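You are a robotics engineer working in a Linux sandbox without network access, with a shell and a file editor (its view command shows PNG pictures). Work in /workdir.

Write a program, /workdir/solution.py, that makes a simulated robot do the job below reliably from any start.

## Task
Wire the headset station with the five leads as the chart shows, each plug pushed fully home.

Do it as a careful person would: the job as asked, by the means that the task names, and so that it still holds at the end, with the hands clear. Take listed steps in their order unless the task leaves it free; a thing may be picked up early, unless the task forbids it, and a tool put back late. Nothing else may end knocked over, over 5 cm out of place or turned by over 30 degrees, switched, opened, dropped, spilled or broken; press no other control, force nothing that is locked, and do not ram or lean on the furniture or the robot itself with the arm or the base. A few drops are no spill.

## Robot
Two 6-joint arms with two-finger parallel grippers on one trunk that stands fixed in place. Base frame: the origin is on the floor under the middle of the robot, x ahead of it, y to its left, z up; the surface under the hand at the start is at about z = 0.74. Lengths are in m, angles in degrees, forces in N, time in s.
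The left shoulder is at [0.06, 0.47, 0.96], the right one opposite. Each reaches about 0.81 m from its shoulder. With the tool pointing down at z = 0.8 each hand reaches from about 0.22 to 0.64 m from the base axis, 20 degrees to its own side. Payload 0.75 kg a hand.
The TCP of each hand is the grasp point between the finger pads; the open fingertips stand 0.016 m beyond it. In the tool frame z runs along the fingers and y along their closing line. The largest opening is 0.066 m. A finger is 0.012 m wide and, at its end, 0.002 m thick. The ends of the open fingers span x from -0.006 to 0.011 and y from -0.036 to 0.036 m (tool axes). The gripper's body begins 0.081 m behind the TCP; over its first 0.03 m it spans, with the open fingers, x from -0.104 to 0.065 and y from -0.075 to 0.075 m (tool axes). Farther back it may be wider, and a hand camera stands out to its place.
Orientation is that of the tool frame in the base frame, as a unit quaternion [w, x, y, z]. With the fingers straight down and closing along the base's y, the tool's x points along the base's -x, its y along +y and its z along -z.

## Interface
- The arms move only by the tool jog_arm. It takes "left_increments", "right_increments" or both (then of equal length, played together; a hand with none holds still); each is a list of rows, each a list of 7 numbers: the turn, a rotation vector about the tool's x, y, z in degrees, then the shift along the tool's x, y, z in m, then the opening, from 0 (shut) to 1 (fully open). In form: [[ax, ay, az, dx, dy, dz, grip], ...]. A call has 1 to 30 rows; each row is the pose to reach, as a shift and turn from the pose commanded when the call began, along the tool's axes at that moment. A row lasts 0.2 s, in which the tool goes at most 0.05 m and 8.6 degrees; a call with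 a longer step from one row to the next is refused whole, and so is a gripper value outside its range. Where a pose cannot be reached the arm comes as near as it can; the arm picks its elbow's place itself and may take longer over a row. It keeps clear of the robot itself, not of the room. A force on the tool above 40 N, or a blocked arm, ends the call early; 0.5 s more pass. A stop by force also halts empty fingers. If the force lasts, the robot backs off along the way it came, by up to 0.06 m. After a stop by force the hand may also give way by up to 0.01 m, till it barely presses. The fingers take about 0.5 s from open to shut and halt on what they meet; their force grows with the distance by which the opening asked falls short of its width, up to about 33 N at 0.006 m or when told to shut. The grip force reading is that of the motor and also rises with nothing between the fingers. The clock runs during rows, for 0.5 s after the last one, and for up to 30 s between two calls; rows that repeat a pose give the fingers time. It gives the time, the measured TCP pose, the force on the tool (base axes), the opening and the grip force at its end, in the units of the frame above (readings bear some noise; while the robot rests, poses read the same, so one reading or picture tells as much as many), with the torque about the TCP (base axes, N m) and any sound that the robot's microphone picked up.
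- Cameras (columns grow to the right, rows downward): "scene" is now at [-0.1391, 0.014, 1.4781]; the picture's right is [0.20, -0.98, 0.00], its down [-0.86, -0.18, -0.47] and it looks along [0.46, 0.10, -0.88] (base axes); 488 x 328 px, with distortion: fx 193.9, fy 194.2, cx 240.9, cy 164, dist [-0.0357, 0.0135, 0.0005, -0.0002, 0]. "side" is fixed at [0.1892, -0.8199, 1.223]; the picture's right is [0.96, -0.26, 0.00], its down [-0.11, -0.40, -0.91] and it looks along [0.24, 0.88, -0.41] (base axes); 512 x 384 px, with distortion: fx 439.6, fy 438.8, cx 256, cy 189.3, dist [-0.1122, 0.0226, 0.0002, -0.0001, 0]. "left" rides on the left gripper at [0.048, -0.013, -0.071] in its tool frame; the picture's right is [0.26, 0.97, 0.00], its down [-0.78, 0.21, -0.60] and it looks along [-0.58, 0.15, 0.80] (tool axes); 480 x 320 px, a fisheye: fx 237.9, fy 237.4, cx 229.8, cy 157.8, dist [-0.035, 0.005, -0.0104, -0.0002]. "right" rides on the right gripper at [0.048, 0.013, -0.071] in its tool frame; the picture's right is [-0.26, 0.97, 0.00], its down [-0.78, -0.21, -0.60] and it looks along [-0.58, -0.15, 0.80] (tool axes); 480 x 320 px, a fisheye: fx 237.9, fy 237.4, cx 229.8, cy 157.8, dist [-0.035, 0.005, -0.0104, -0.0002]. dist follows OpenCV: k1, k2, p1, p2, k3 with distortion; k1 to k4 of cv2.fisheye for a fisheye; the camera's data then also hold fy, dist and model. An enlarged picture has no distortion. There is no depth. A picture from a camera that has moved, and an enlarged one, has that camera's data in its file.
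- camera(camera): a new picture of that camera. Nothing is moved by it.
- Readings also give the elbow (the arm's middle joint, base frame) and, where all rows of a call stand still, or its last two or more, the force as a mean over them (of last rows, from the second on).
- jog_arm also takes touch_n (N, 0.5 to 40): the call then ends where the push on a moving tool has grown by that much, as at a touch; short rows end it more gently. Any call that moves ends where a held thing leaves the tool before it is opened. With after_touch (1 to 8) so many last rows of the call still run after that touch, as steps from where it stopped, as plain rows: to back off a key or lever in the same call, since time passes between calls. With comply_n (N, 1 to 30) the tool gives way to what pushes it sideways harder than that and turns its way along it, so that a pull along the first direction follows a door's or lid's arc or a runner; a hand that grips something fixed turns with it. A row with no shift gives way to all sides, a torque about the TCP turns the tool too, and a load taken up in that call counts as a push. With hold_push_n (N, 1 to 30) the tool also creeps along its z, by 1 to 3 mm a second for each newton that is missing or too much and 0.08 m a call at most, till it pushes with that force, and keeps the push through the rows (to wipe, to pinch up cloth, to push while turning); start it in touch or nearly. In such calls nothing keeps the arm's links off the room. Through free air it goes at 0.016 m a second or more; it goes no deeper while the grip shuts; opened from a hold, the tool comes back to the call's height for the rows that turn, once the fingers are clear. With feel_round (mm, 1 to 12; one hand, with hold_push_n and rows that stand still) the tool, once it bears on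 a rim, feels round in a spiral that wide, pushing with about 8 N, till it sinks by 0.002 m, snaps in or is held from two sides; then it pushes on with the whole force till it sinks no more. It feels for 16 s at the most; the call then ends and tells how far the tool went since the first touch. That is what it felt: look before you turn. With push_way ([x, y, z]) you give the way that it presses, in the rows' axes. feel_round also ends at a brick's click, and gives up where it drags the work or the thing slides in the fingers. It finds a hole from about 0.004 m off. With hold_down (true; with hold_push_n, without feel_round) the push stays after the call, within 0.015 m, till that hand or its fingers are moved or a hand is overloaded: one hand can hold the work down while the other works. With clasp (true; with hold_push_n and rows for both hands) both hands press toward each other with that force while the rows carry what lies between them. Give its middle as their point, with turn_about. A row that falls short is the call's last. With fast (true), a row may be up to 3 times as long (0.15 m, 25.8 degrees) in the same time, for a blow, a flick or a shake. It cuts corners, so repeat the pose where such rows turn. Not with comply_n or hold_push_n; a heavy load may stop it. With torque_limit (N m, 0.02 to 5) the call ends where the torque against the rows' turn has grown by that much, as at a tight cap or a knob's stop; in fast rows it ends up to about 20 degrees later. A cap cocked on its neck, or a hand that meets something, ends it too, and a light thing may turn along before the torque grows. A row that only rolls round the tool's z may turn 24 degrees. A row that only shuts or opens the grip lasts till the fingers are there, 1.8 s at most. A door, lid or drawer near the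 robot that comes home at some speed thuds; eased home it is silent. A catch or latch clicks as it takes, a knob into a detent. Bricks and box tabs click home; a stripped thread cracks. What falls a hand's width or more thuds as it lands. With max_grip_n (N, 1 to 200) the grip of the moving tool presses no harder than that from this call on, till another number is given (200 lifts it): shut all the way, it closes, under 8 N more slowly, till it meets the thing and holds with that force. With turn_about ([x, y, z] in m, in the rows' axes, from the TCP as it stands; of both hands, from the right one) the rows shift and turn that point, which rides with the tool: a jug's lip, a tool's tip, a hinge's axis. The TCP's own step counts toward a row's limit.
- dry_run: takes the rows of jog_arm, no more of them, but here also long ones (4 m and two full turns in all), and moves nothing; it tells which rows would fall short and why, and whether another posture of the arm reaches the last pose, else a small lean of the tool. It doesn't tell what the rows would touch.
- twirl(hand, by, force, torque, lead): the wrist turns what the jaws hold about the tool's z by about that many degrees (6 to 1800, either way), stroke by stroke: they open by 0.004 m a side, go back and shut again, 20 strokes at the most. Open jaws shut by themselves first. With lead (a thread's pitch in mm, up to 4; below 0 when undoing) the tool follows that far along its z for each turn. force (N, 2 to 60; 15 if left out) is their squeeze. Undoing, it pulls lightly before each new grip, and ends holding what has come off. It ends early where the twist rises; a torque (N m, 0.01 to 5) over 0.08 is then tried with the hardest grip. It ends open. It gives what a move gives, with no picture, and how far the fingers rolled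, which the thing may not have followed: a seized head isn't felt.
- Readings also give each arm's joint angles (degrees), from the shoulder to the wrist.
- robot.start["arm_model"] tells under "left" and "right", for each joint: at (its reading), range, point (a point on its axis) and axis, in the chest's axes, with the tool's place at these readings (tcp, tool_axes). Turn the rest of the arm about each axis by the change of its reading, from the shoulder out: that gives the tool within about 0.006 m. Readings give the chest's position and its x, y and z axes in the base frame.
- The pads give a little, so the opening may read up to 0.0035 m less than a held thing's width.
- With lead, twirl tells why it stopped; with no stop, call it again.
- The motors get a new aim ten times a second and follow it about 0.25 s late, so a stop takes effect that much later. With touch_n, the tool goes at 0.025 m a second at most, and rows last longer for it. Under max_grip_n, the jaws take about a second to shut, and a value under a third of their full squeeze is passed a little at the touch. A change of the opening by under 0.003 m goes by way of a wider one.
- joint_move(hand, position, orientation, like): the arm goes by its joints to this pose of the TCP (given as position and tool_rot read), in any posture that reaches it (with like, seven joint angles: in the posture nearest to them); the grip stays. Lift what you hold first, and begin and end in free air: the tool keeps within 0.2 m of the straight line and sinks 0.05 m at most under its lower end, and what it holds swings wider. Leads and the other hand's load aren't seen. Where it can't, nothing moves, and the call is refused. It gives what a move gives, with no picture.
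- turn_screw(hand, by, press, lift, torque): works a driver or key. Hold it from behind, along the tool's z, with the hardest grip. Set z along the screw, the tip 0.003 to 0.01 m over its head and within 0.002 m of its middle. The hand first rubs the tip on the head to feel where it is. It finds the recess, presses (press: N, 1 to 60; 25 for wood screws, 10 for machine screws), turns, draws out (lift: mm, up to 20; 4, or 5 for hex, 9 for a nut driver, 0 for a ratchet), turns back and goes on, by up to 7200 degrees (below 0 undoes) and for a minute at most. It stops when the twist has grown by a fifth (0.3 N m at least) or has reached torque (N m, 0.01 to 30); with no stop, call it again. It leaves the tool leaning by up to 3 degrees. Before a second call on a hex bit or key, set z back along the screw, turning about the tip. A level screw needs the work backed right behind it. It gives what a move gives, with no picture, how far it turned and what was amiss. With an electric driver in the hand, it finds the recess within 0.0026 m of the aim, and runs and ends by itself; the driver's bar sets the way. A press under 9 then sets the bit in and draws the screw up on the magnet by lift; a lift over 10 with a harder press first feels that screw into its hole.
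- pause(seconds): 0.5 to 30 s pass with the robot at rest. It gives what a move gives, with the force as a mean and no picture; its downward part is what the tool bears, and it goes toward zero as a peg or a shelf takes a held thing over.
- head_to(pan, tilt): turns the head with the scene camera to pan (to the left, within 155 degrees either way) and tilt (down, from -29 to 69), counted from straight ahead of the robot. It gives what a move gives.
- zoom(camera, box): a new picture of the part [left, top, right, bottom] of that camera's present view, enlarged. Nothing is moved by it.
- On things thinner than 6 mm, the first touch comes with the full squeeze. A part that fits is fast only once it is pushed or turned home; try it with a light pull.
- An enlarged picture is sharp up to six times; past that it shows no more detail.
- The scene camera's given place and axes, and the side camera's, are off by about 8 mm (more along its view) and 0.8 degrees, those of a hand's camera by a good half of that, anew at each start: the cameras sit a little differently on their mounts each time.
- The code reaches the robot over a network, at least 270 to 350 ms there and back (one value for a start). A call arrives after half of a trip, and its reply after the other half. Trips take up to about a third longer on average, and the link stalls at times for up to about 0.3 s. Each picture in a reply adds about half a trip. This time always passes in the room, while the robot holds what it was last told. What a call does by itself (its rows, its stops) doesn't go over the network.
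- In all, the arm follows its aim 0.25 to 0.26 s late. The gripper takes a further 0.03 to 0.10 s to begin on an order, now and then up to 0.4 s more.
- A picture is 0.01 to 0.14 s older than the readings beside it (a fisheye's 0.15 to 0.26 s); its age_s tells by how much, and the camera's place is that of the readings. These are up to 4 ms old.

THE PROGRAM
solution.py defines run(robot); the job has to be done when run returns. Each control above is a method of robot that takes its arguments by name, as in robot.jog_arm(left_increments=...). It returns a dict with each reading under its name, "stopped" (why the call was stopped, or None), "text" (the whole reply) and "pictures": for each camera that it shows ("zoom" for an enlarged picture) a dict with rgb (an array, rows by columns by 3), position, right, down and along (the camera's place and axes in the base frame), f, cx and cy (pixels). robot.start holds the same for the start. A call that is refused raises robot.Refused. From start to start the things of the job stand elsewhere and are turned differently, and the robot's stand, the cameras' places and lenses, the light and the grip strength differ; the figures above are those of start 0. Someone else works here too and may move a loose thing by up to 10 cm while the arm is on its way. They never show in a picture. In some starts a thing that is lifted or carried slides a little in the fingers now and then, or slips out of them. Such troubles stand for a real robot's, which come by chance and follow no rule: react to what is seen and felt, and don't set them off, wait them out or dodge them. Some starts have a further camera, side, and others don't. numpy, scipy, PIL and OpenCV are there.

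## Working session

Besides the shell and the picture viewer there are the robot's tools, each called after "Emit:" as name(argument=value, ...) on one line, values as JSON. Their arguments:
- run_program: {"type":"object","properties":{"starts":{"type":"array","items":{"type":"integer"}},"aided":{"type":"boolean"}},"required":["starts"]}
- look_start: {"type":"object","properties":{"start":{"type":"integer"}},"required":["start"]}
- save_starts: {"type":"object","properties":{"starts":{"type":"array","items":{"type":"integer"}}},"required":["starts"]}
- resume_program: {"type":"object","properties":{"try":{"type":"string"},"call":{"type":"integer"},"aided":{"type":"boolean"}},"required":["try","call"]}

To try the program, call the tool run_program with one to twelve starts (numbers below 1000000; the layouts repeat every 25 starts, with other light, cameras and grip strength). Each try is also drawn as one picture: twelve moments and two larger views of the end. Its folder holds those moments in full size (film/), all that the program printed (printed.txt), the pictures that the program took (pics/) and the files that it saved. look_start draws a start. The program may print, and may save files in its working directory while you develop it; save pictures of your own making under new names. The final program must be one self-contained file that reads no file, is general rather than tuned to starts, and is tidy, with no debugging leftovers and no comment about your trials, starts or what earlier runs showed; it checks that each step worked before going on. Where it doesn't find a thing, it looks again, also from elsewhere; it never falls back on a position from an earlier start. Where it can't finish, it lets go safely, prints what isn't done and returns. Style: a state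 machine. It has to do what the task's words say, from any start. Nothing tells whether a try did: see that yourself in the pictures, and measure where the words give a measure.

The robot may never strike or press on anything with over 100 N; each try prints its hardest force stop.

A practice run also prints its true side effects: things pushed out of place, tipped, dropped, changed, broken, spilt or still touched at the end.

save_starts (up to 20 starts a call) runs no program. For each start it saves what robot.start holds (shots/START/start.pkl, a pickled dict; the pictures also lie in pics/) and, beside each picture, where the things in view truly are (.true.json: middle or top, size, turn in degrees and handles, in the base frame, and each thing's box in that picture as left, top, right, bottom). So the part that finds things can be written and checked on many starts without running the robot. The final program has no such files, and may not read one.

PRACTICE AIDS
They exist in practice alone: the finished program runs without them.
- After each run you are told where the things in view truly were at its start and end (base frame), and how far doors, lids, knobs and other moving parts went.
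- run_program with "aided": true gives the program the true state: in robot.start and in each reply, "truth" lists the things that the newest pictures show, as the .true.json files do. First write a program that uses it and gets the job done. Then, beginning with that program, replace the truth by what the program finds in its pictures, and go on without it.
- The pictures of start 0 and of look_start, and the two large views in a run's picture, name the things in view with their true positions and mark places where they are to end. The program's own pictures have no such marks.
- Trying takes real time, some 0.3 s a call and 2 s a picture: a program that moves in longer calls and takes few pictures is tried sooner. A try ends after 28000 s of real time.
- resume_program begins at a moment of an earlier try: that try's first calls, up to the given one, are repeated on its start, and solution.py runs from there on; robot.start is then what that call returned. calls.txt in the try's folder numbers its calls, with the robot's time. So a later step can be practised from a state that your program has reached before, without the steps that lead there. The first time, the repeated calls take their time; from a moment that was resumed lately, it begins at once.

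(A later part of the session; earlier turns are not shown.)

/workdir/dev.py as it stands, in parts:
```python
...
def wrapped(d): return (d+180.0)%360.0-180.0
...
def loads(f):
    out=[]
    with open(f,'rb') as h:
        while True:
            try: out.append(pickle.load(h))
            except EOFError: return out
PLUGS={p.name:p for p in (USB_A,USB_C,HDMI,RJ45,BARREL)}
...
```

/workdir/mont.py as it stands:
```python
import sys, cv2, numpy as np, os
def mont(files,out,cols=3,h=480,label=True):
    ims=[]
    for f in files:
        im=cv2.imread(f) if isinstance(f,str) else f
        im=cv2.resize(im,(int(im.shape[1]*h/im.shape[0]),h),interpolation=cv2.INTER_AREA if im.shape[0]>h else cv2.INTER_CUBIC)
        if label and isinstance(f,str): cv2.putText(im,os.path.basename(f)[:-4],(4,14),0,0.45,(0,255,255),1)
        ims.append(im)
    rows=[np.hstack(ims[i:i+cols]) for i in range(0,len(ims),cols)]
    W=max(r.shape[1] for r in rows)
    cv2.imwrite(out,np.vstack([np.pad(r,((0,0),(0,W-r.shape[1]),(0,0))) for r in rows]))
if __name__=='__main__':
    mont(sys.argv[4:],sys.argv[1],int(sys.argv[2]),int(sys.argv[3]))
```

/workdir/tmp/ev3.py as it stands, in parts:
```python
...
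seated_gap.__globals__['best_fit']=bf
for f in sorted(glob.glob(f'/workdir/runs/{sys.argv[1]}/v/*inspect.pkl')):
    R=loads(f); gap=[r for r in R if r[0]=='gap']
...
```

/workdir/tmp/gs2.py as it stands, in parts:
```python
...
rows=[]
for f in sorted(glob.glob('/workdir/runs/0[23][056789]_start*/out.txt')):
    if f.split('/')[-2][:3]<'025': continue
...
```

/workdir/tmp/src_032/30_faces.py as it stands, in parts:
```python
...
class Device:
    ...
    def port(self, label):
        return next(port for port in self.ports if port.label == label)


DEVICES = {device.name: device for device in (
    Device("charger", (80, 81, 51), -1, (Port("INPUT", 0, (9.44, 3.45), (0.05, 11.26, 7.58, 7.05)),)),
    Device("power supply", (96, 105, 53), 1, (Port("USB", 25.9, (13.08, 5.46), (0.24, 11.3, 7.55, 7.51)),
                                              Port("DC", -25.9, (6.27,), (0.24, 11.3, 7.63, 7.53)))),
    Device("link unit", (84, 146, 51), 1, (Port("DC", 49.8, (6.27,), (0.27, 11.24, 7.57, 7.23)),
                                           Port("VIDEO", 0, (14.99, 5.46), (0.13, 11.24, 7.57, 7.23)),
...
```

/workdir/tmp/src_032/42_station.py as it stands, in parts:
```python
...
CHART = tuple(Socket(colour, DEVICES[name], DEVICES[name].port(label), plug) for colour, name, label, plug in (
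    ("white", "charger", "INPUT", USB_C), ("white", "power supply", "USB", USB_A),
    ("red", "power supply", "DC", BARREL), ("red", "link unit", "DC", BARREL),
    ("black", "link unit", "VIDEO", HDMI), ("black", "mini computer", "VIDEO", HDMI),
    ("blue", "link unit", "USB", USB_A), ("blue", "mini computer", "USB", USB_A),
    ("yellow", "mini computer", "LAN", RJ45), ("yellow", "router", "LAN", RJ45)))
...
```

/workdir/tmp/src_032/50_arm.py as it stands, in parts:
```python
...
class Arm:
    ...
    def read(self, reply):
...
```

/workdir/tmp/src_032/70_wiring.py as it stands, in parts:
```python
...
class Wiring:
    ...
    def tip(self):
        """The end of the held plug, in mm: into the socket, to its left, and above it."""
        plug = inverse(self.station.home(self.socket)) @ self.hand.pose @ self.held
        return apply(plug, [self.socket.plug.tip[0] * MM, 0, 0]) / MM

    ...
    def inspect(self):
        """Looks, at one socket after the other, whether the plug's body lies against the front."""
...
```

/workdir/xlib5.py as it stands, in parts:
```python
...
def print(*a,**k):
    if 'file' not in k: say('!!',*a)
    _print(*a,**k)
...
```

Emit:
run_program(starts=[100,101,102,103,104,105,106,107,108,109,110,111])

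```text
start 100: the program ran to its end; ended at 1164 s after 432 calls; force stops 0; side effects: none; picture: runs/032_start100/film.png
truly, at the start (base frame, m): white lead middle [0.326, -0.013, 0.744]; white plug middle [0.42, 0.054, 0.745], turned -63.0 degrees; white plug middle [0.427, -0.052, 0.745], turned -91.0 degrees; red lead middle [0.372, -0.286, 0.743]; red plug middle [0.477, -0.287, 0.746], turned -104.0 degrees; red plug middle [0.465, -0.334, 0.746], turned -104.0 degrees; black lead middle [0.359, 0.052, 0.743]; black plug middle [0.45, 0.112, 0.746], turned -72.0 degrees; black plug middle [0.475, 0.098, 0.746], turned -62.0 degrees; blue lead middle [0.263, 0.228, 0.743]; blue plug middle [0.363, 0.262, 0.745], turned -84.0 degrees; blue plug middle [0.368, 0.215, 0.745], turned -84.0 degrees; yellow lead middle [0.329, -0.111, 0.743]; yellow plug middle [0.432, -0.089, 0.746], turned -91.0 degrees; yellow plug middle [0.431, -0.137, 0.746], turned -91.0 degrees; wiring chart middle [0.805, -0.017, 0.873], turned -87.0 degrees
truly, at the end (base frame, m): white lead middle [0.42, 0.247, 0.757]; white plug middle [0.518, 0.304, 0.768], turned -88.0 degrees; white plug middle [0.518, 0.191, 0.769], turned -91.0 degrees; red lead middle [0.429, 0.091, 0.758]; red plug middle [0.52, 0.04, 0.769], turned -91.0 degrees; red plug middle [0.519, 0.139, 0.768], turned -90.0 degrees; black lead middle [0.413, -0.109, 0.752]; black plug middle [0.519, -0.01, 0.769], turned -89.0 degrees; black plug middle [0.518, -0.209, 0.768], turned -92.0 degrees; blue lead middle [0.419, -0.11, 0.758]; blue plug middle [0.519, -0.06, 0.769], turned -89.0 degrees; blue plug middle [0.519, -0.158, 0.769], turned -90.0 degrees; yellow lead middle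 [0.424, -0.321, 0.755]; yellow plug middle [0.522, -0.262, 0.768], turned -90.0 degrees; yellow plug middle [0.523, -0.38, 0.768], turned -90.0 degrees

start 101: the program ran to its end; ended at 1147 s after 433 calls; force stops 0; side effects: none; picture: runs/032_start101/film.png
truly, at the start (base frame, m): white lead middle [0.409, 0.163, 0.743]; white plug middle [0.511, 0.162, 0.744], turned -104.0 degrees; white plug middle [0.503, 0.114, 0.745], turned -104.0 degrees; red lead middle [0.32, -0.145, 0.743]; red plug middle [0.425, -0.141, 0.746], turned -101.0 degrees; red plug middle [0.416, -0.188, 0.746], turned -101.0 degrees; black lead middle [0.364, 0.277, 0.743]; black plug middle [0.483, 0.286, 0.745], turned -97.0 degrees; black plug middle [0.477, 0.239, 0.745], turned -97.0 degrees; blue lead middle [0.403, 0.463, 0.743]; blue plug middle [0.508, 0.464, 0.745], turned -103.0 degrees; blue plug middle [0.497, 0.417, 0.745], turned -103.0 degrees; yellow lead middle [0.327, 0.018, 0.743]; yellow plug middle [0.419, 0.068, 0.746], turned -75.0 degrees; yellow plug middle [0.432, 0.021, 0.746], turned -75.0 degrees
truly, at the end (base frame, m): white lead middle [0.421, 0.397, 0.756]; white plug middle [0.519, 0.454, 0.768], turned -87.0 degrees; white plug middle [0.519, 0.341, 0.769], turned -90.0 degrees; red lead middle [0.42, 0.239, 0.756]; red plug middle [0.519, 0.289, 0.768], turned -90.0 degrees; red plug middle [0.519, 0.19, 0.769], turned -90.0 degrees; black lead middle [0.412, 0.04, 0.755]; black plug middle [0.519, 0.14, 0.768], turned -89.0 degrees; black plug middle [0.518, -0.06, 0.768], turned -91.0 degrees; blue lead middle [0.419, 0.041, 0.756]; blue plug middle [0.518, 0.09, 0.769], turned -90.0 degrees; blue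 plug middle [0.519, -0.008, 0.768], turned -90.0 degrees; yellow lead middle [0.424, -0.171, 0.755]; yellow plug middle [0.523, -0.112, 0.768], turned -90.0 degrees; yellow plug middle [0.522, -0.23, 0.768], turned -91.0 degrees

start 102: the program ran to its end; ended at 1467 s after 529 calls; force stops 0; side effects: none; picture: runs/032_start102/film.png
truly, at the start (base frame, m): white lead middle [0.322, -0.01, 0.744]; white plug middle [0.423, -0.027, 0.744], turned -112.0 degrees; white plug middle [0.408, -0.072, 0.745], turned -114.0 degrees; red lead middle [0.415, -0.265, 0.744]; red plug middle [0.513, -0.304, 0.746], turned -125.0 degrees; red plug middle [0.486, -0.342, 0.746], turned -127.0 degrees; black lead middle [0.303, 0.061, 0.744]; black plug middle [0.417, 0.104, 0.745], turned -79.0 degrees; black plug middle [0.42, 0.059, 0.745], turned -81.0 degrees; blue lead middle [0.356, 0.176, 0.743]; blue plug middle [0.451, 0.222, 0.745], turned -77.0 degrees; blue plug middle [0.462, 0.175, 0.745], turned -77.0 degrees; yellow lead middle [0.378, -0.215, 0.744]; yellow plug middle [0.458, -0.148, 0.746], turned -63.0 degrees; yellow plug middle [0.481, -0.19, 0.747], turned -65.0 degrees
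truly, at the end (base frame, m): white lead middle [0.421, 0.196, 0.757]; white plug middle [0.519, 0.254, 0.768], turned -85.0 degrees; white plug middle [0.518, 0.141, 0.769], turned -90.0 degrees; red lead middle [0.42, 0.04, 0.756]; red plug middle [0.52, 0.089, 0.769], turned -90.0 degrees; red plug middle [0.52, -0.01, 0.768], turned -90.0 degrees; black lead middle [0.412, -0.159, 0.756]; black plug middle [0.519, -0.06, 0.769], turned -89.0 degrees; black plug middle [0.518, -0.259, 0.768], turned -92.0 degrees; blue lead middle [0.418, -0.157, 0.756]; blue plug middle [0.518, -0.11, 0.768], turned -90.0 degrees; blue plug middle [0.518, -0.207, 0.768], turned -91.0 degrees; yellow lead middle [0.424, -0.371, 0.755]; yellow plug middle [0.522, -0.312, 0.768], turned -91.0 degrees; yellow plug middle [0.523, -0.43, 0.768], turned -90.0 degrees
black lead, mini computer VIDEO: the fingers don't get down beside the plug

start 103: the program ran to its end; ended at 1032 s after 396 calls; force stops 0; side effects: none; picture: runs/032_start103/film.png
truly, at the start (base frame, m): white lead middle [0.266, 0.097, 0.743]; white plug middle [0.356, 0.146, 0.744], turned -75.0 degrees; white plug middle [0.372, 0.101, 0.745], turned -75.0 degrees; red lead middle [0.295, -0.215, 0.743]; red plug middle [0.387, -0.164, 0.746], turned -74.0 degrees; red plug middle [0.4, -0.21, 0.746], turned -74.0 degrees; black lead middle [0.344, 0.246, 0.743]; black plug middle [0.454, 0.201, 0.745], turned -124.0 degrees; black plug middle [0.427, 0.162, 0.745], turned -124.0 degrees; blue lead middle [0.359, 0.359, 0.743]; blue plug middle [0.463, 0.347, 0.745], turned -110.0 degrees; blue plug middle [0.447, 0.302, 0.745], turned -110.0 degrees; yellow lead middle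 [0.306, 0.036, 0.745]; yellow plug middle [0.408, 0.009, 0.746], turned -118.0 degrees; yellow plug middle [0.385, -0.033, 0.746], turned -118.0 degrees; wiring chart middle [0.728, 0.001, 0.873], turned -82.0 degrees
truly, at the end (base frame, m): white lead middle [0.371, 0.346, 0.757]; white plug middle [0.468, 0.404, 0.768], turned -86.0 degrees; white plug middle [0.469, 0.291, 0.769], turned -90.0 degrees; red lead middle [0.378, 0.191, 0.759]; red plug middle [0.469, 0.14, 0.769], turned -92.0 degrees; red plug middle [0.469, 0.239, 0.769], turned -89.0 degrees; black lead middle [0.362, -0.01, 0.756]; black plug middle [0.468, 0.089, 0.769], turned -89.0 degrees; black plug middle [0.468, -0.11, 0.769], turned -89.0 degrees; blue lead middle [0.368, -0.009, 0.757]; blue plug middle [0.469, 0.04, 0.769], turned -90.0 degrees; blue plug middle [0.468, -0.058, 0.769], turned -90.0 degrees; yellow lead middle [0.373, -0.221, 0.756]; yellow plug middle [0.472, -0.162, 0.768], turned -90.0 degrees; yellow plug middle [0.472, -0.28, 0.768], turned -90.0 degrees

start 104: the program ran to its end; ended at 1210 s after 451 calls; force stops 0; side effects: none; picture: runs/032_start104/film.png
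truly, at the start (base frame, m): white lead middle [0.349, -0.076, 0.742]; white plug middle [0.446, -0.071, 0.744], turned -91.0 degrees; white plug middle [0.449, -0.119, 0.745], turned -91.0 degrees; red lead middle [0.348, -0.361, 0.743]; red plug middle [0.421, -0.286, 0.746], turned -57.0 degrees; red plug middle [0.447, -0.326, 0.746], turned -57.0 degrees; black lead middle [0.28, 0.17, 0.743]; black plug middle [0.398, 0.154, 0.745], turned -110.0 degrees; black plug middle [0.382, 0.108, 0.745], turned -110.0 degrees; blue lead middle [0.286, 0.299, 0.743]; blue plug middle [0.384, 0.337, 0.745], turned -82.0 degrees; blue plug middle [0.391, 0.29, 0.745], turned -82.0 degrees; yellow lead middle [0.28, -0.192, 0.743]; yellow plug middle [0.355, -0.119, 0.746], turned -59.0 degrees; yellow plug middle [0.38, -0.16, 0.746], turned -59.0 degrees
truly, at the end (base frame, m): white lead middle [0.372, 0.308, 0.756]; white plug middle [0.469, 0.354, 0.768], turned -87.0 degrees; white plug middle [0.468, 0.242, 0.769], turned -90.0 degrees; red lead middle [0.378, 0.141, 0.759]; red plug middle [0.469, 0.09, 0.769], turned -92.0 degrees; red plug middle [0.47, 0.189, 0.769], turned -90.0 degrees; black lead middle [0.362, -0.062, 0.755]; black plug middle [0.469, 0.04, 0.768], turned -90.0 degrees; black plug middle [0.468, -0.159, 0.769], turned -91.0 degrees; blue lead middle [0.385, -0.084, 0.767]; blue plug middle [0.468, -0.012, 0.768], turned -85.0 degrees; blue plug middle [0.469, -0.108, 0.769], turned -90.0 degrees; yellow lead middle [0.386, -0.273, 0.756]; yellow plug middle [0.473, -0.33, 0.768], turned -89.0 degrees; yellow plug middle [0.473, -0.212, 0.769], turned -89.0 degrees

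start 105: the program ran to its end; ended at 1102 s after 419 calls; force stops 0; side effects: none; picture: runs/032_start105/film.png
truly, at the start (base frame, m): white lead middle [0.36, 0.039, 0.743]; white plug middle [0.456, 0.005, 0.744], turned -123.0 degrees; white plug middle [0.433, -0.037, 0.745], turned -123.0 degrees; red lead middle [0.351, -0.204, 0.743]; red plug middle [0.455, -0.22, 0.746], turned -112.0 degrees; red plug middle [0.437, -0.264, 0.746], turned -112.0 degrees; black lead middle [0.334, 0.175, 0.743]; black plug middle [0.452, 0.161, 0.745], turned -109.0 degrees; black plug middle [0.437, 0.115, 0.745], turned -109.0 degrees; blue lead middle [0.352, 0.282, 0.743]; blue plug middle [0.445, 0.329, 0.745], turned -76.0 degrees; blue plug middle [0.457, 0.283, 0.745], turned -76.0 degrees; yellow lead middle [0.258, -0.071, 0.743]; yellow plug middle [0.36, -0.045, 0.746], turned -89.0 degrees; yellow plug middle [0.361, -0.093, 0.746], turned -89.0 degrees; wiring chart middle [0.726, 0.108, 0.873], turned -86.0 degrees
truly, at the end (base frame, m): white lead middle [0.37, 0.298, 0.756]; white plug middle [0.469, 0.354, 0.768], turned -88.0 degrees; white plug middle [0.467, 0.241, 0.769], turned -91.0 degrees; red lead middle [0.369, 0.14, 0.757]; red plug middle [0.469, 0.189, 0.769], turned -89.0 degrees; red plug middle [0.469, 0.09, 0.769], turned -90.0 degrees; black lead middle [0.363, -0.06, 0.755]; black plug middle [0.469, 0.04, 0.768], turned -88.0 degrees; black plug middle [0.469, -0.159, 0.768], turned -91.0 degrees; blue lead middle [0.43, -0.096, 0.758]; blue plug middle [0.468, -0.012, 0.768], turned -85.0 degrees; blue plug middle [0.468, -0.108, 0.768], turned -91.0 degrees; yellow lead middle [0.374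, -0.271, 0.755]; yellow plug middle [0.473, -0.212, 0.768], turned -90.0 degrees; yellow plug middle [0.472, -0.33, 0.768], turned -90.0 degrees

start 106: the program ran to its end; ended at 1116 s after 425 calls; force stops 0; side effects: none; picture: runs/032_start106/film.png
truly, at the start (base frame, m): white lead middle [0.333, 0.057, 0.743]; white plug middle [0.424, 0.105, 0.744], turned -75.0 degrees; white plug middle [0.439, 0.059, 0.745], turned -75.0 degrees; red lead middle [0.317, -0.212, 0.743]; red plug middle [0.409, -0.16, 0.746], turned -74.0 degrees; red plug middle [0.422, -0.206, 0.746], turned -74.0 degrees; black lead middle [0.339, 0.243, 0.743]; black plug middle [0.457, 0.226, 0.745], turned -110.0 degrees; black plug middle [0.441, 0.181, 0.745], turned -110.0 degrees; blue lead middle [0.331, 0.375, 0.743]; blue plug middle [0.425, 0.422, 0.745], turned -77.0 degrees; blue plug middle [0.437, 0.375, 0.745], turned -77.0 degrees; yellow lead middle [0.387, -0.121, 0.743]; yellow plug middle [0.469, -0.055, 0.746], turned -64.0 degrees; yellow plug middle [0.49, -0.098, 0.746], turned -64.0 degrees
truly, at the end (base frame, m): white lead middle [0.455, 0.376, 0.757]; white plug middle [0.519, 0.403, 0.77], turned -82.0 degrees; white plug middle [0.518, 0.293, 0.768], turned -94.0 degrees; red lead middle [0.419, 0.19, 0.757]; red plug middle [0.519, 0.239, 0.769], turned -90.0 degrees; red plug middle [0.519, 0.14, 0.769], turned -90.0 degrees; black lead middle [0.413, -0.01, 0.755]; black plug middle [0.518, 0.09, 0.768], turned -89.0 degrees; black plug middle [0.519, -0.11, 0.769], turned -90.0 degrees; blue lead middle [0.418, -0.008, 0.755]; blue plug middle [0.518, 0.04, 0.769], turned -90.0 degrees; blue plug middle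 [0.519, -0.058, 0.767], turned -90.0 degrees; yellow lead middle [0.424, -0.221, 0.756]; yellow plug middle [0.523, -0.162, 0.769], turned -90.0 degrees; yellow plug middle [0.523, -0.28, 0.768], turned -90.0 degrees

start 107: the program ran to its end; ended at 1291 s after 468 calls; force stops 0; side effects: none; picture: runs/032_start107/film.png
truly, at the start (base frame, m): white lead middle [0.403, -0.004, 0.743]; white plug middle [0.499, -0.035, 0.744], turned -121.0 degrees; white plug middle [0.48, -0.079, 0.745], turned -123.0 degrees; red lead middle [0.409, -0.367, 0.743]; red plug middle [0.496, -0.307, 0.746], turned -69.0 degrees; red plug middle [0.513, -0.352, 0.746], turned -69.0 degrees; black lead middle [0.375, 0.101, 0.743]; black plug middle [0.491, 0.123, 0.745], turned -87.0 degrees; black plug middle [0.493, 0.081, 0.745], turned -91.0 degrees; blue lead middle [0.397, 0.226, 0.743]; blue plug middle [0.484, 0.286, 0.745], turned -68.0 degrees; blue plug middle [0.502, 0.241, 0.745], turned -68.0 degrees; yellow lead middle [0.369, -0.202, 0.743]; yellow plug middle [0.472, -0.185, 0.746], turned -94.0 degrees; yellow plug middle [0.469, -0.233, 0.746], turned -94.0 degrees
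truly, at the end (base frame, m): white lead middle [0.421, 0.196, 0.757]; white plug middle [0.519, 0.255, 0.768], turned -90.0 degrees; white plug middle [0.518, 0.141, 0.769], turned -91.0 degrees; red lead middle [0.42, 0.038, 0.76]; red plug middle [0.52, -0.011, 0.769], turned 91.0 degrees; red plug middle [0.52, 0.089, 0.768], turned 90.0 degrees; black lead middle [0.412, -0.159, 0.757]; black plug middle [0.518, -0.06, 0.769], turned -89.0 degrees; black plug middle [0.519, -0.259, 0.768], turned -92.0 degrees; blue lead middle [0.419, -0.146, 0.756]; blue plug middle [0.518, -0.109, 0.769], turned -91.0 degrees; blue plug middle [0.518, -0.207, 0.768], turned -94.0 degrees; yellow lead middle [0.424, -0.371, 0.755]; yellow plug middle [0.523, -0.312, 0.768], turned -90.0 degrees; yellow plug middle [0.522, -0.43, 0.768], turned -90.0 degrees
red lead, power supply DC: the fingers don't get down beside the plug

start 108: the program ran to its end; ended at 1105 s after 429 calls; force stops 0; side effects: none; picture: runs/032_start108/film.png
truly, at the start (base frame, m): white lead middle [0.41, 0.105, 0.742]; white plug middle [0.504, 0.155, 0.744], turned -98.0 degrees; white plug middle [0.5, 0.107, 0.745], turned -98.0 degrees; red lead middle [0.316, -0.254, 0.743]; red plug middle [0.421, -0.268, 0.746], turned -111.0 degrees; red plug middle [0.404, -0.313, 0.746], turned -111.0 degrees; black lead middle [0.269, 0.186, 0.743]; black plug middle [0.388, 0.17, 0.745], turned -109.0 degrees; black plug middle [0.372, 0.125, 0.745], turned -109.0 degrees; blue lead middle [0.402, 0.274, 0.743]; blue plug middle [0.503, 0.244, 0.745], turned -119.0 degrees; blue plug middle [0.479, 0.202, 0.745], turned -119.0 degrees; yellow lead middle [0.285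, -0.054, 0.743]; yellow plug middle [0.389, -0.033, 0.746], turned -92.0 degrees; yellow plug middle [0.387, -0.081, 0.746], turned -92.0 degrees
truly, at the end (base frame, m): white lead middle [0.427, 0.277, 0.757]; white plug middle [0.519, 0.355, 0.769], turned -89.0 degrees; white plug middle [0.519, 0.241, 0.769], turned -90.0 degrees; red lead middle [0.42, 0.139, 0.756]; red plug middle [0.52, 0.189, 0.769], turned -89.0 degrees; red plug middle [0.519, 0.09, 0.769], turned -91.0 degrees; black lead middle [0.412, -0.058, 0.754]; black plug middle [0.518, 0.039, 0.769], turned -89.0 degrees; black plug middle [0.518, -0.159, 0.767], turned -94.0 degrees; blue lead middle [0.419, -0.059, 0.757]; blue plug middle [0.519, -0.01, 0.769], turned -89.0 degrees; blue plug middle [0.519, -0.108, 0.768], turned -90.0 degrees; yellow lead middle [0.424, -0.27, 0.755]; yellow plug middle [0.522, -0.212, 0.769], turned -90.0 degrees; yellow plug middle [0.523, -0.33, 0.768], turned -90.0 degrees

start 109: the program ran to its end; ended at 1040 s after 399 calls; force stops 0; side effects: none; picture: runs/032_start109/film.png
truly, at the start (base frame, m): white lead middle [0.342, 0.017, 0.743]; white plug middle [0.422, 0.082, 0.744], turned -64.0 degrees; white plug middle [0.446, 0.04, 0.745], turned -64.0 degrees; red lead middle [0.271, -0.308, 0.743]; red plug middle [0.347, -0.235, 0.746], turned -60.0 degrees; red plug middle [0.371, -0.277, 0.746], turned -60.0 degrees; black lead middle [0.283, 0.223, 0.743]; black plug middle [0.4, 0.203, 0.745], turned -111.0 degrees; black plug middle [0.383, 0.158, 0.745], turned -111.0 degrees; blue lead middle [0.27, 0.335, 0.743]; blue plug middle [0.37, 0.367, 0.745], turned -85.0 degrees; blue plug middle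 [0.374, 0.319, 0.745], turned -85.0 degrees; yellow lead middle [0.282, -0.141, 0.743]; yellow plug middle [0.362, -0.073, 0.746], turned -63.0 degrees; yellow plug middle [0.384, -0.116, 0.746], turned -63.0 degrees
truly, at the end (base frame, m): white lead middle [0.37, 0.297, 0.757]; white plug middle [0.469, 0.354, 0.768], turned -88.0 degrees; white plug middle [0.468, 0.241, 0.769], turned -91.0 degrees; red lead middle [0.379, 0.14, 0.758]; red plug middle [0.47, 0.09, 0.769], turned -90.0 degrees; red plug middle [0.47, 0.189, 0.769], turned -90.0 degrees; black lead middle [0.363, -0.059, 0.755]; black plug middle [0.469, 0.04, 0.769], turned -89.0 degrees; black plug middle [0.468, -0.16, 0.768], turned -90.0 degrees; blue lead middle [0.369, -0.059, 0.757]; blue plug middle [0.468, -0.01, 0.769], turned -90.0 degrees; blue plug middle [0.469, -0.108, 0.769], turned -90.0 degrees; yellow lead middle [0.374, -0.27, 0.754]; yellow plug middle [0.473, -0.212, 0.767], turned -90.0 degrees; yellow plug middle [0.472, -0.33, 0.768], turned -90.0 degrees

start 110: the program ran to its end; ended at 1199 s after 453 calls; force stops 0; side effects: none; picture: runs/032_start110/film.png
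truly, at the start (base frame, m): white lead middle [0.393, 0.033, 0.743]; white plug middle [0.486, -0.011, 0.744], turned -129.0 degrees; white plug middle [0.458, -0.05, 0.745], turned -129.0 degrees; red lead middle [0.268, -0.185, 0.743]; red plug middle [0.372, -0.174, 0.746], turned -97.0 degrees; red plug middle [0.366, -0.222, 0.746], turned -97.0 degrees; black lead middle [0.336, 0.14, 0.743]; black plug middle [0.452, 0.109, 0.745], turned -117.0 degrees; black plug middle [0.43, 0.066, 0.745], turned -117.0 degrees; blue lead middle [0.364, 0.288, 0.743]; blue plug middle [0.46, 0.331, 0.745], turned -79.0 degrees; blue plug middle [0.469, 0.284, 0.745], turned -79.0 degrees; yellow lead middle [0.384, -0.174, 0.745]; yellow plug middle [0.468, -0.112, 0.746], turned -63.0 degrees; yellow plug middle [0.489, -0.155, 0.746], turned -63.0 degrees
truly, at the end (base frame, m): white lead middle [0.42, 0.245, 0.757]; white plug middle [0.518, 0.303, 0.768], turned -84.0 degrees; white plug middle [0.518, 0.191, 0.769], turned -90.0 degrees; red lead middle [0.42, 0.089, 0.756]; red plug middle [0.52, 0.139, 0.769], turned -89.0 degrees; red plug middle [0.52, 0.04, 0.768], turned -89.0 degrees; black lead middle [0.413, -0.11, 0.755]; black plug middle [0.519, -0.01, 0.768], turned -89.0 degrees; black plug middle [0.519, -0.21, 0.768], turned -91.0 degrees; blue lead middle [0.428, -0.108, 0.757]; blue plug middle [0.518, -0.157, 0.768], turned -93.0 degrees; blue plug middle [0.519, -0.06, 0.769], turned -90.0 degrees; yellow lead middle [0.424, -0.318, 0.755]; yellow plug middle [0.522, -0.262, 0.768], turned -90.0 degrees; yellow plug middle [0.522, -0.38, 0.768], turned -90.0 degrees

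start 111: the program ran to its end; ended at 1431 s after 568 calls; force stops 0; side effects: none; picture: runs/032_start111/film.png
truly, at the start (base frame, m): white lead middle [0.308, -0.042, 0.743]; white plug middle [0.396, 0.005, 0.744], turned -73.0 degrees; white plug middle [0.408, -0.018, 0.746], turned -58.0 degrees; red lead middle [0.376, -0.404, 0.743]; red plug middle [0.456, -0.336, 0.746], turned -63.0 degrees; red plug middle [0.478, -0.379, 0.746], turned -63.0 degrees; black lead middle [0.38, 0.137, 0.743]; black plug middle [0.48, 0.202, 0.745], turned -69.0 degrees; black plug middle [0.497, 0.157, 0.745], turned -69.0 degrees; blue lead middle [0.4, 0.29, 0.743]; blue plug middle [0.504, 0.301, 0.745], turned -97.0 degrees; blue plug middle [0.498, 0.253, 0.745], turned -97.0 degrees; yellow lead middle [0.398, -0.092, 0.745]; yellow plug middle [0.496, -0.126, 0.746], turned -121.0 degrees; yellow plug middle [0.473, -0.168, 0.746], turned -123.0 degrees
truly, at the end (base frame, m): white lead middle [0.442, 0.253, 0.758]; white plug middle [0.519, 0.305, 0.77], turned -90.0 degrees; white plug middle [0.518, 0.191, 0.769], turned -89.0 degrees; red lead middle [0.438, 0.104, 0.759]; red plug middle [0.52, 0.04, 0.768], turned -89.0 degrees; red plug middle [0.52, 0.139, 0.769], turned -83.0 degrees; black lead middle [0.412, -0.106, 0.754]; black plug middle [0.519, -0.01, 0.767], turned -89.0 degrees; black plug middle [0.518, -0.208, 0.768], turned -95.0 degrees; blue lead middle [0.419, -0.113, 0.756]; blue plug middle [0.519, -0.06, 0.768], turned -90.0 degrees; blue plug middle [0.518, -0.158, 0.768], turned -90.0 degrees; yellow lead middle [0.425, -0.306, 0.754]; yellow plug middle [0.522, -0.261, 0.768], turned -93.0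 degrees; yellow plug middle [0.522, -0.379, 0.768], turned -94.0 degrees
yellow lead, mini computer LAN: no plug to be had in the views so far
blue lead, link unit USB: the fingers don't get down beside the plug
blue lead, link unit USB: the plug is no longer to be seen
red lead, power supply DC: the plug has come out of its socket
white lead, charger INPUT: no plug to be had in the views so far
```

View /workdir/runs/032_start111/film.png

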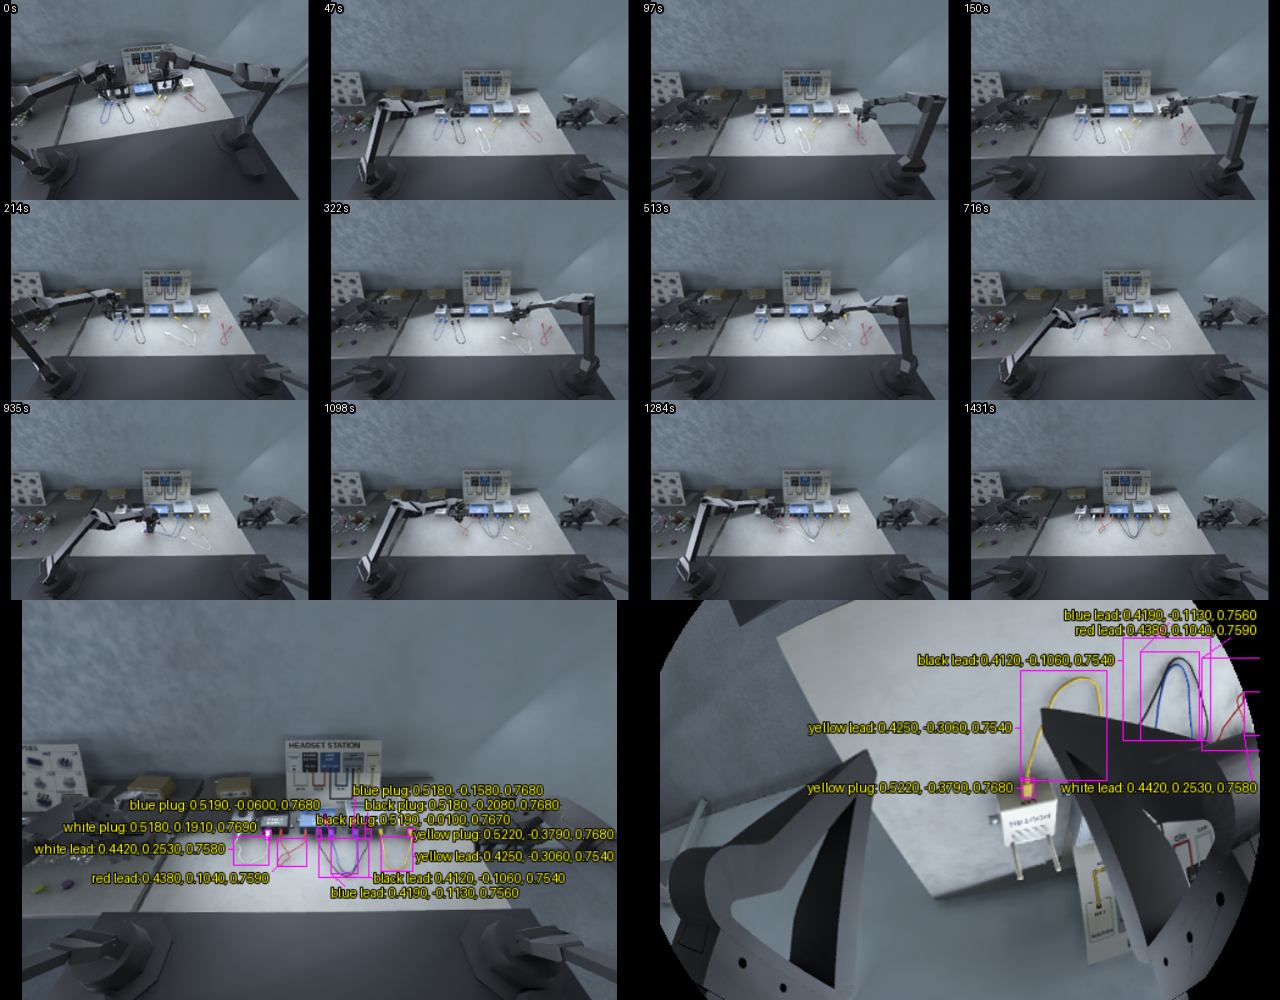

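```bash
cd /workdir; ls runs/032_start111 runs/032_start111/film; ls runs/032_start111/pics | tail -30 | tr '\n' ' '; grep -n "snap\|pop" runs/032_start111/calls.txt | cut -c1-200 | head -30; head -5 runs/032_start111/calls.txt | cut -c1-300
```

```text
runs/032_start111:
calls.txt
film
film.png
pics
printed.txt
solution.py

runs/032_start111/film:
00_0s.png
01_47s.png
02_97s.png
03_150s.png
04_214s.png
05_322s.png
06_513s.png
07_716s.png
08_935s.png
09_1098s.png
10_1284s.png
11_1431s.png
572_zoom.json 572_zoom.png 575_zoom.json 575_zoom.png 577_zoom.json 577_zoom.png 586_zoom.json 586_zoom.png 588_zoom.json 588_zoom.png 604_zoom.json 604_zoom.png 606_zoom.json 606_zoom.png 608_zoom.json 608_zoom.png 610_zoom.json 610_zoom.png 613_zoom.json 613_zoom.png 615_zoom.json 615_zoom.png 617_zoom.json 617_zoom.png 619_zoom.json 619_zoom.png 621_zoom.json 621_zoom.png 624_zoom.json 624_zoom.png 1 1.9 s joint_move
2 5.1 s jog_arm
3 5.5 s zoom
4 9.7 s jog_arm
5 12.0 s joint_move
```

```bash
cd /workdir; cat > tmp/last.py <<'E'
import sys,glob,cv2,numpy as np
rows=[]
for run in sys.argv[1:]:
    fs=sorted(glob.glob(f'/workdir/runs/{run}/pics/*_zoom.png'),key=lambda f:int(f.split('/')[-1].split('_')[0]))[-10:]
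    ims=[cv2.resize(np.clip(cv2.imread(f)[90:390,90:390]*1.35,0,255).astype(np.uint8),(196,196),interpolation=cv2.INTER_AREA)[::-1,::-1].copy() for f in fs]
    cv2.putText(ims[0],run[9:],(3,16),0,0.6,(0,255,255),2); rows.append(np.hstack(ims))
cv2.imwrite('/workdir/tmp/m.png',np.vstack(rows))
E
python3 tmp/last.py 032_start10{0,1,2,3,4,5}; cp tmp/m.png tmp/m1.png; python3 tmp/last.py 032_start1{06,07,08,09,10,11}
```

```text
(no output)
```

View /workdir/tmp/m1.png

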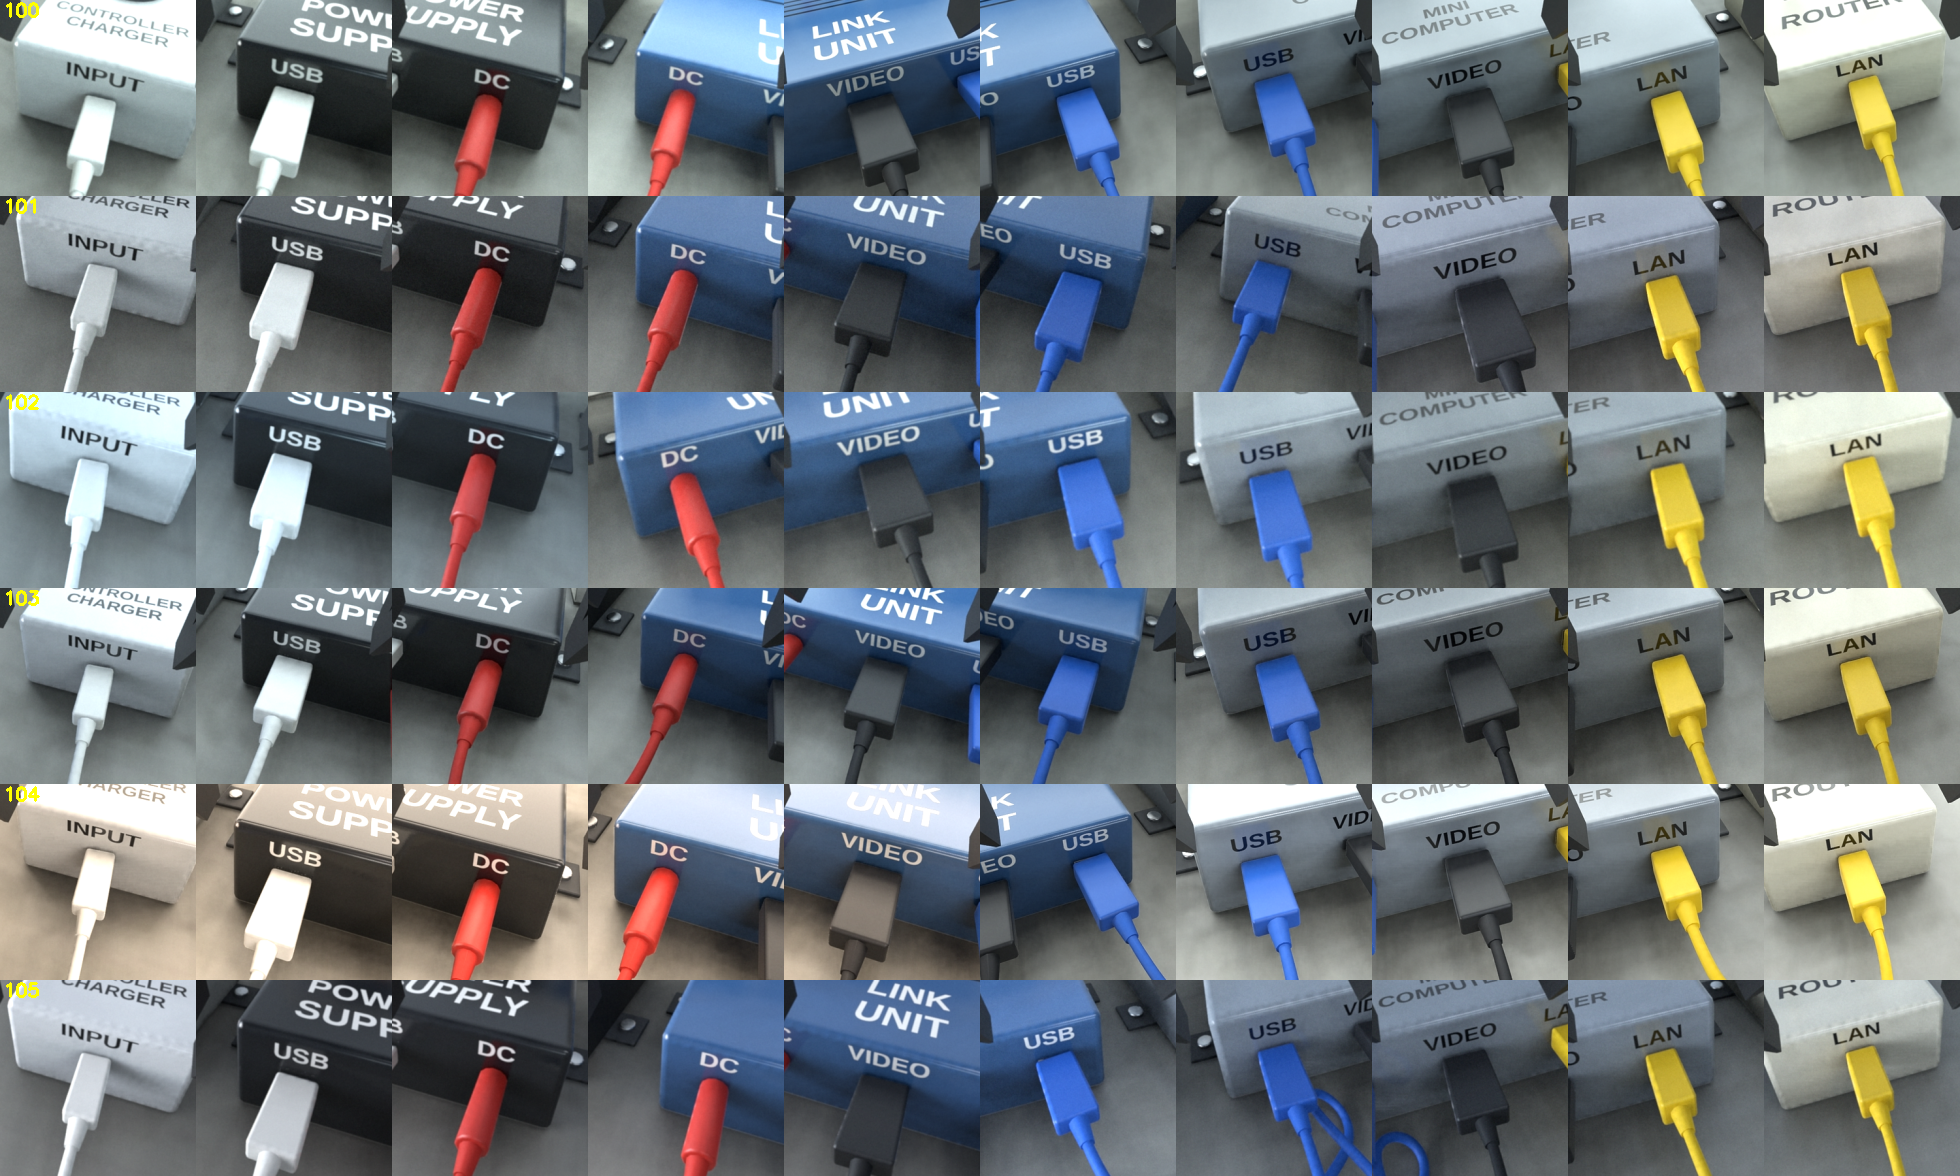

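View /workdir/tmp/m.png

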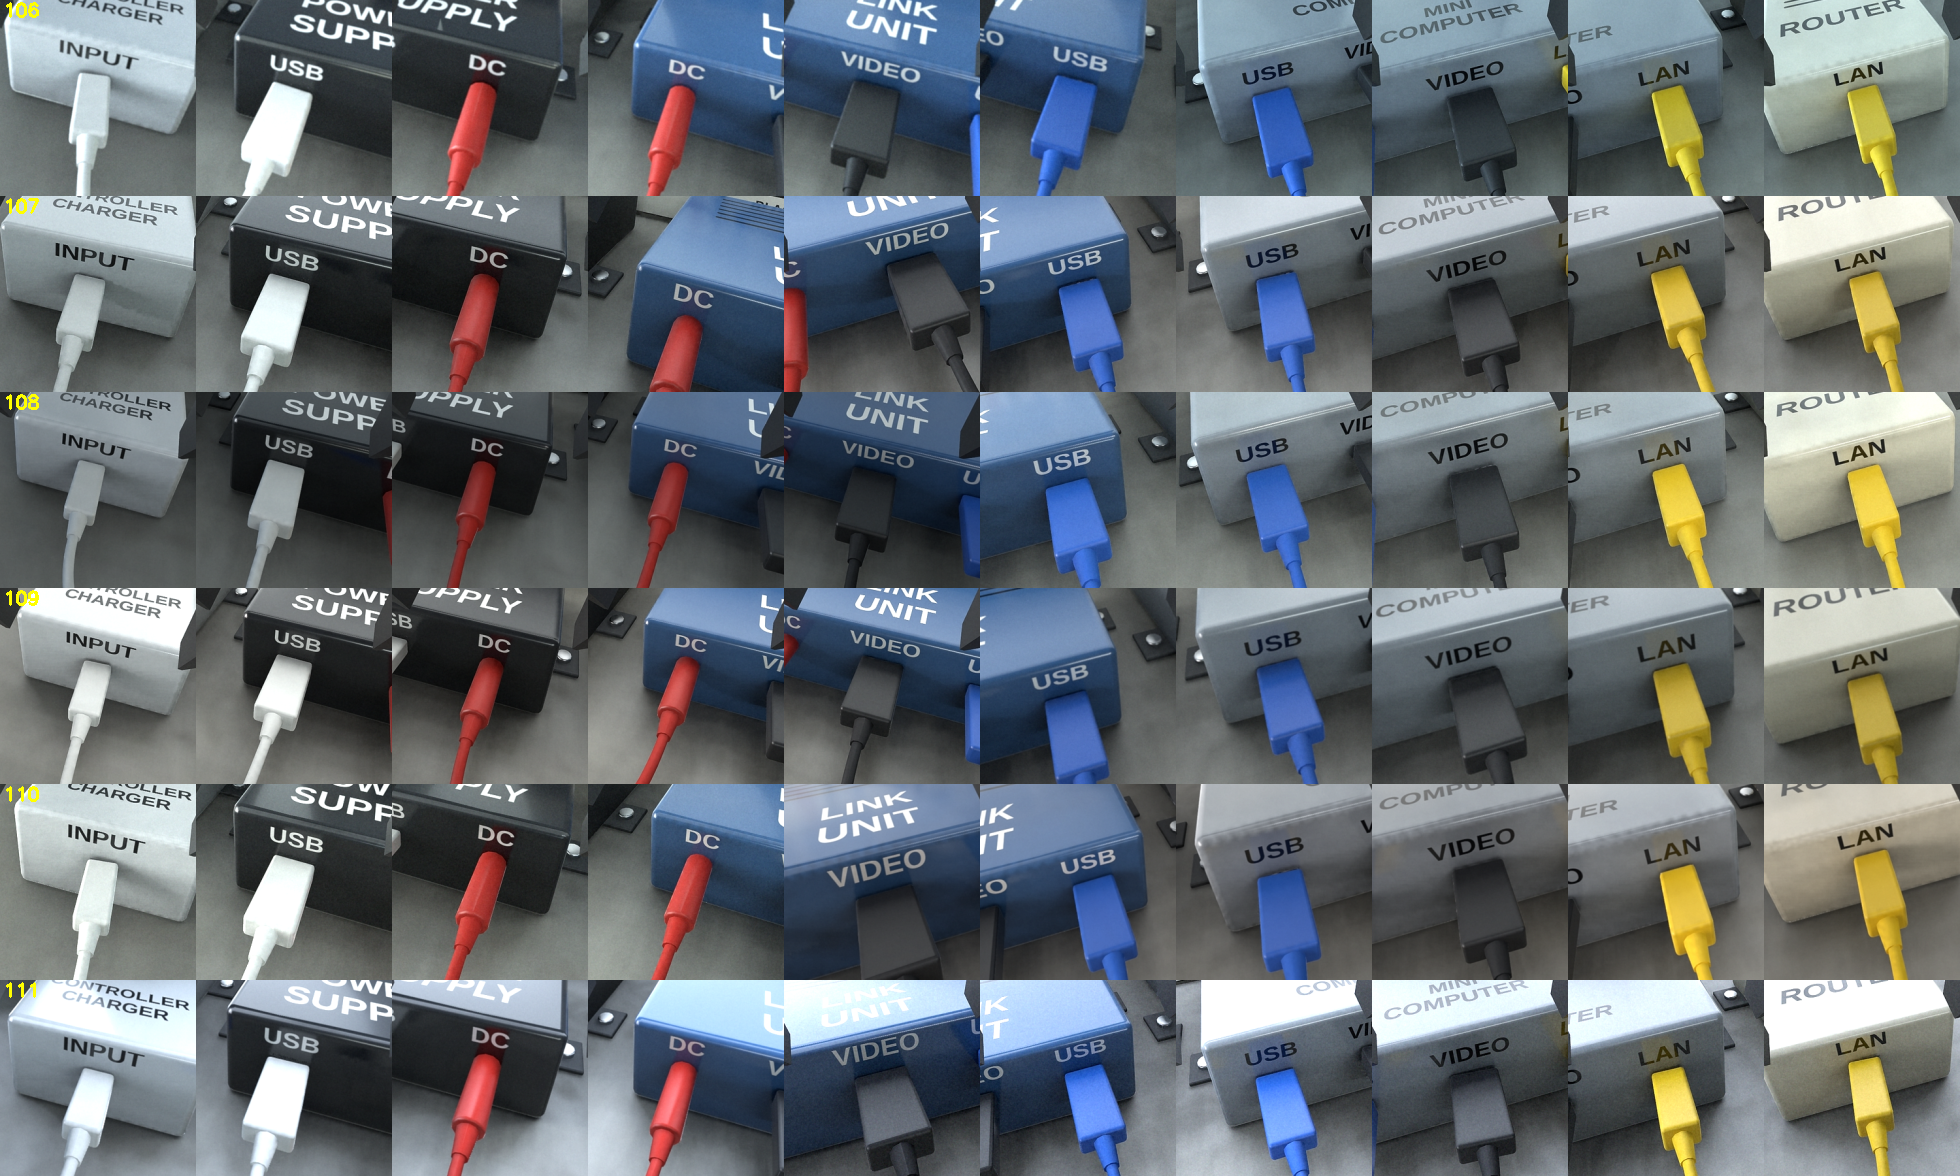

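```bash
cd /workdir; cat > tmp/depth.py <<'E'
import sys; sys.path.insert(0,'/workdir')
from dev import *
import re
rows=[]
for run in sorted(glob.glob('/workdir/runs/02[5-9]_start*')+glob.glob('/workdir/runs/03[01]_start*'))+sys.argv[1:]:
    if not os.path.exists(run+'/out.txt'): continue
    T=open(run+'/out.txt').read()
    if T.count('!!')>4 or 'pop' in T: continue
    fs=sorted(glob.glob(run+'/v/*inspect.pkl'))
    if len(fs)<10: continue
    # last push per socket
    last={}
    sock=None
    for blk in re.split(r'\n(?=\[\d+ t)',T):
        m=re.match(r'\[\d+ t\d+ r\d+\] (\w+) ?(.*?)( Hold|\n|$)',blk)
        if not m: continue
        if m[1]=='grasp': sock=m[2]
        if m[1]=='push' and 'snap' in blk:
            tips=re.findall(r'tip (\d+) \[\s*(\S+)\s+(\S+)\s+(\S+)\s*\] F \[\s*(\S+)',blk)
            last[sock]=(len(tips),float(tips[-1][1]),float(tips[-2][1]),float(tips[-1][4]))
    pl={}
    for f in fs[-12:]:
        for name,v,args,truth in loads(f)[:1]:
            for t in truth or []:
                if 'plug' in t['name']: pl[(t['name'],round(t['centre'][1]*1000/20))]=t
    ps=sorted({tuple(np.round(np.array(t['centre'])/0.001,1)):t for t in pl.values()}.values(),key=lambda t:-t['centre'][1])
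    if len(ps)!=10: continue
    order=sorted(CHART,key=lambda s:(list(DEVICES).index(s.device.name),-s.port.y))
    for s,t in zip(order,ps):
        if str(s) in last:
            x=t['centre'][0]*1000; x=x-50*(x>495)
            rows.append((s.plug.name,x,last[str(s)][1]-s.plug.tip[0],last[str(s)][2]-s.plug.tip[0],last[str(s)][3],abs(wrapped(t['yaw']+90))%180))
print(t)
for n in PLUGS:
    R=np.array([r[1:] for r in rows if r[0]==n]); print(n,len(R),'x',np.unique(R[:,0].round(1),return_counts=True))
    for x in np.unique(R[:,0].round(0)):
        k=R[:,0].round(0)==x; print('   ',x,k.sum(),'tip',R[k,1].mean().round(2),R[k,1].std().round(2),'before',R[k,2].mean().round(2),'F',R[k,3].mean().round(1))
E
python3 tmp/depth.py
```

```text
{'name': 'yellow plug', 'centre': [0.473, -0.28, 0.768], 'size': [0.014, 0.013, 0.05], 'yaw': -90.0, 'tilt': 89, 'foot_top_z': [0.761, 0.775]}
USB-A 81 x (array([467., 468., 469.]), array([ 4, 36, 41]))
    467.0 4 tip -0.55 0.05 before -4.38 F -8.6
    468.0 36 tip 0.06 0.61 before -4.87 F -8.2
    469.0 41 tip 0.96 0.57 before -3.26 F -8.6
USB-C 27 x (array([468., 469., 470.]), array([ 4, 21,  2]))
    468.0 4 tip 0.17 0.08 before -1.52 F -7.9
    469.0 21 tip 1.17 0.35 before -1.39 F -8.6
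    470.0 2 tip 1.15 0.35 before -0.6 F -15.8
HDMI 54 x (array([468., 469.]), array([25, 29]))
    468.0 25 tip 0.73 0.68 before -3.24 F -9.2
    469.0 29 tip 1.42 0.41 before -1.55 F -9.9
RJ45 54 x (array([472., 473.]), array([31, 23]))
    472.0 31 tip 0.05 0.9 before -4.04 F -10.1
    473.0 23 tip 0.64 0.9 before -3.56 F -9.3
barrel 54 x (array([469., 470.]), array([16, 38]))
    469.0 16 tip -0.18 0.53 before -4.34 F -9.2
    470.0 38 tip 0.61 0.69 before -3.34 F -8.8
```

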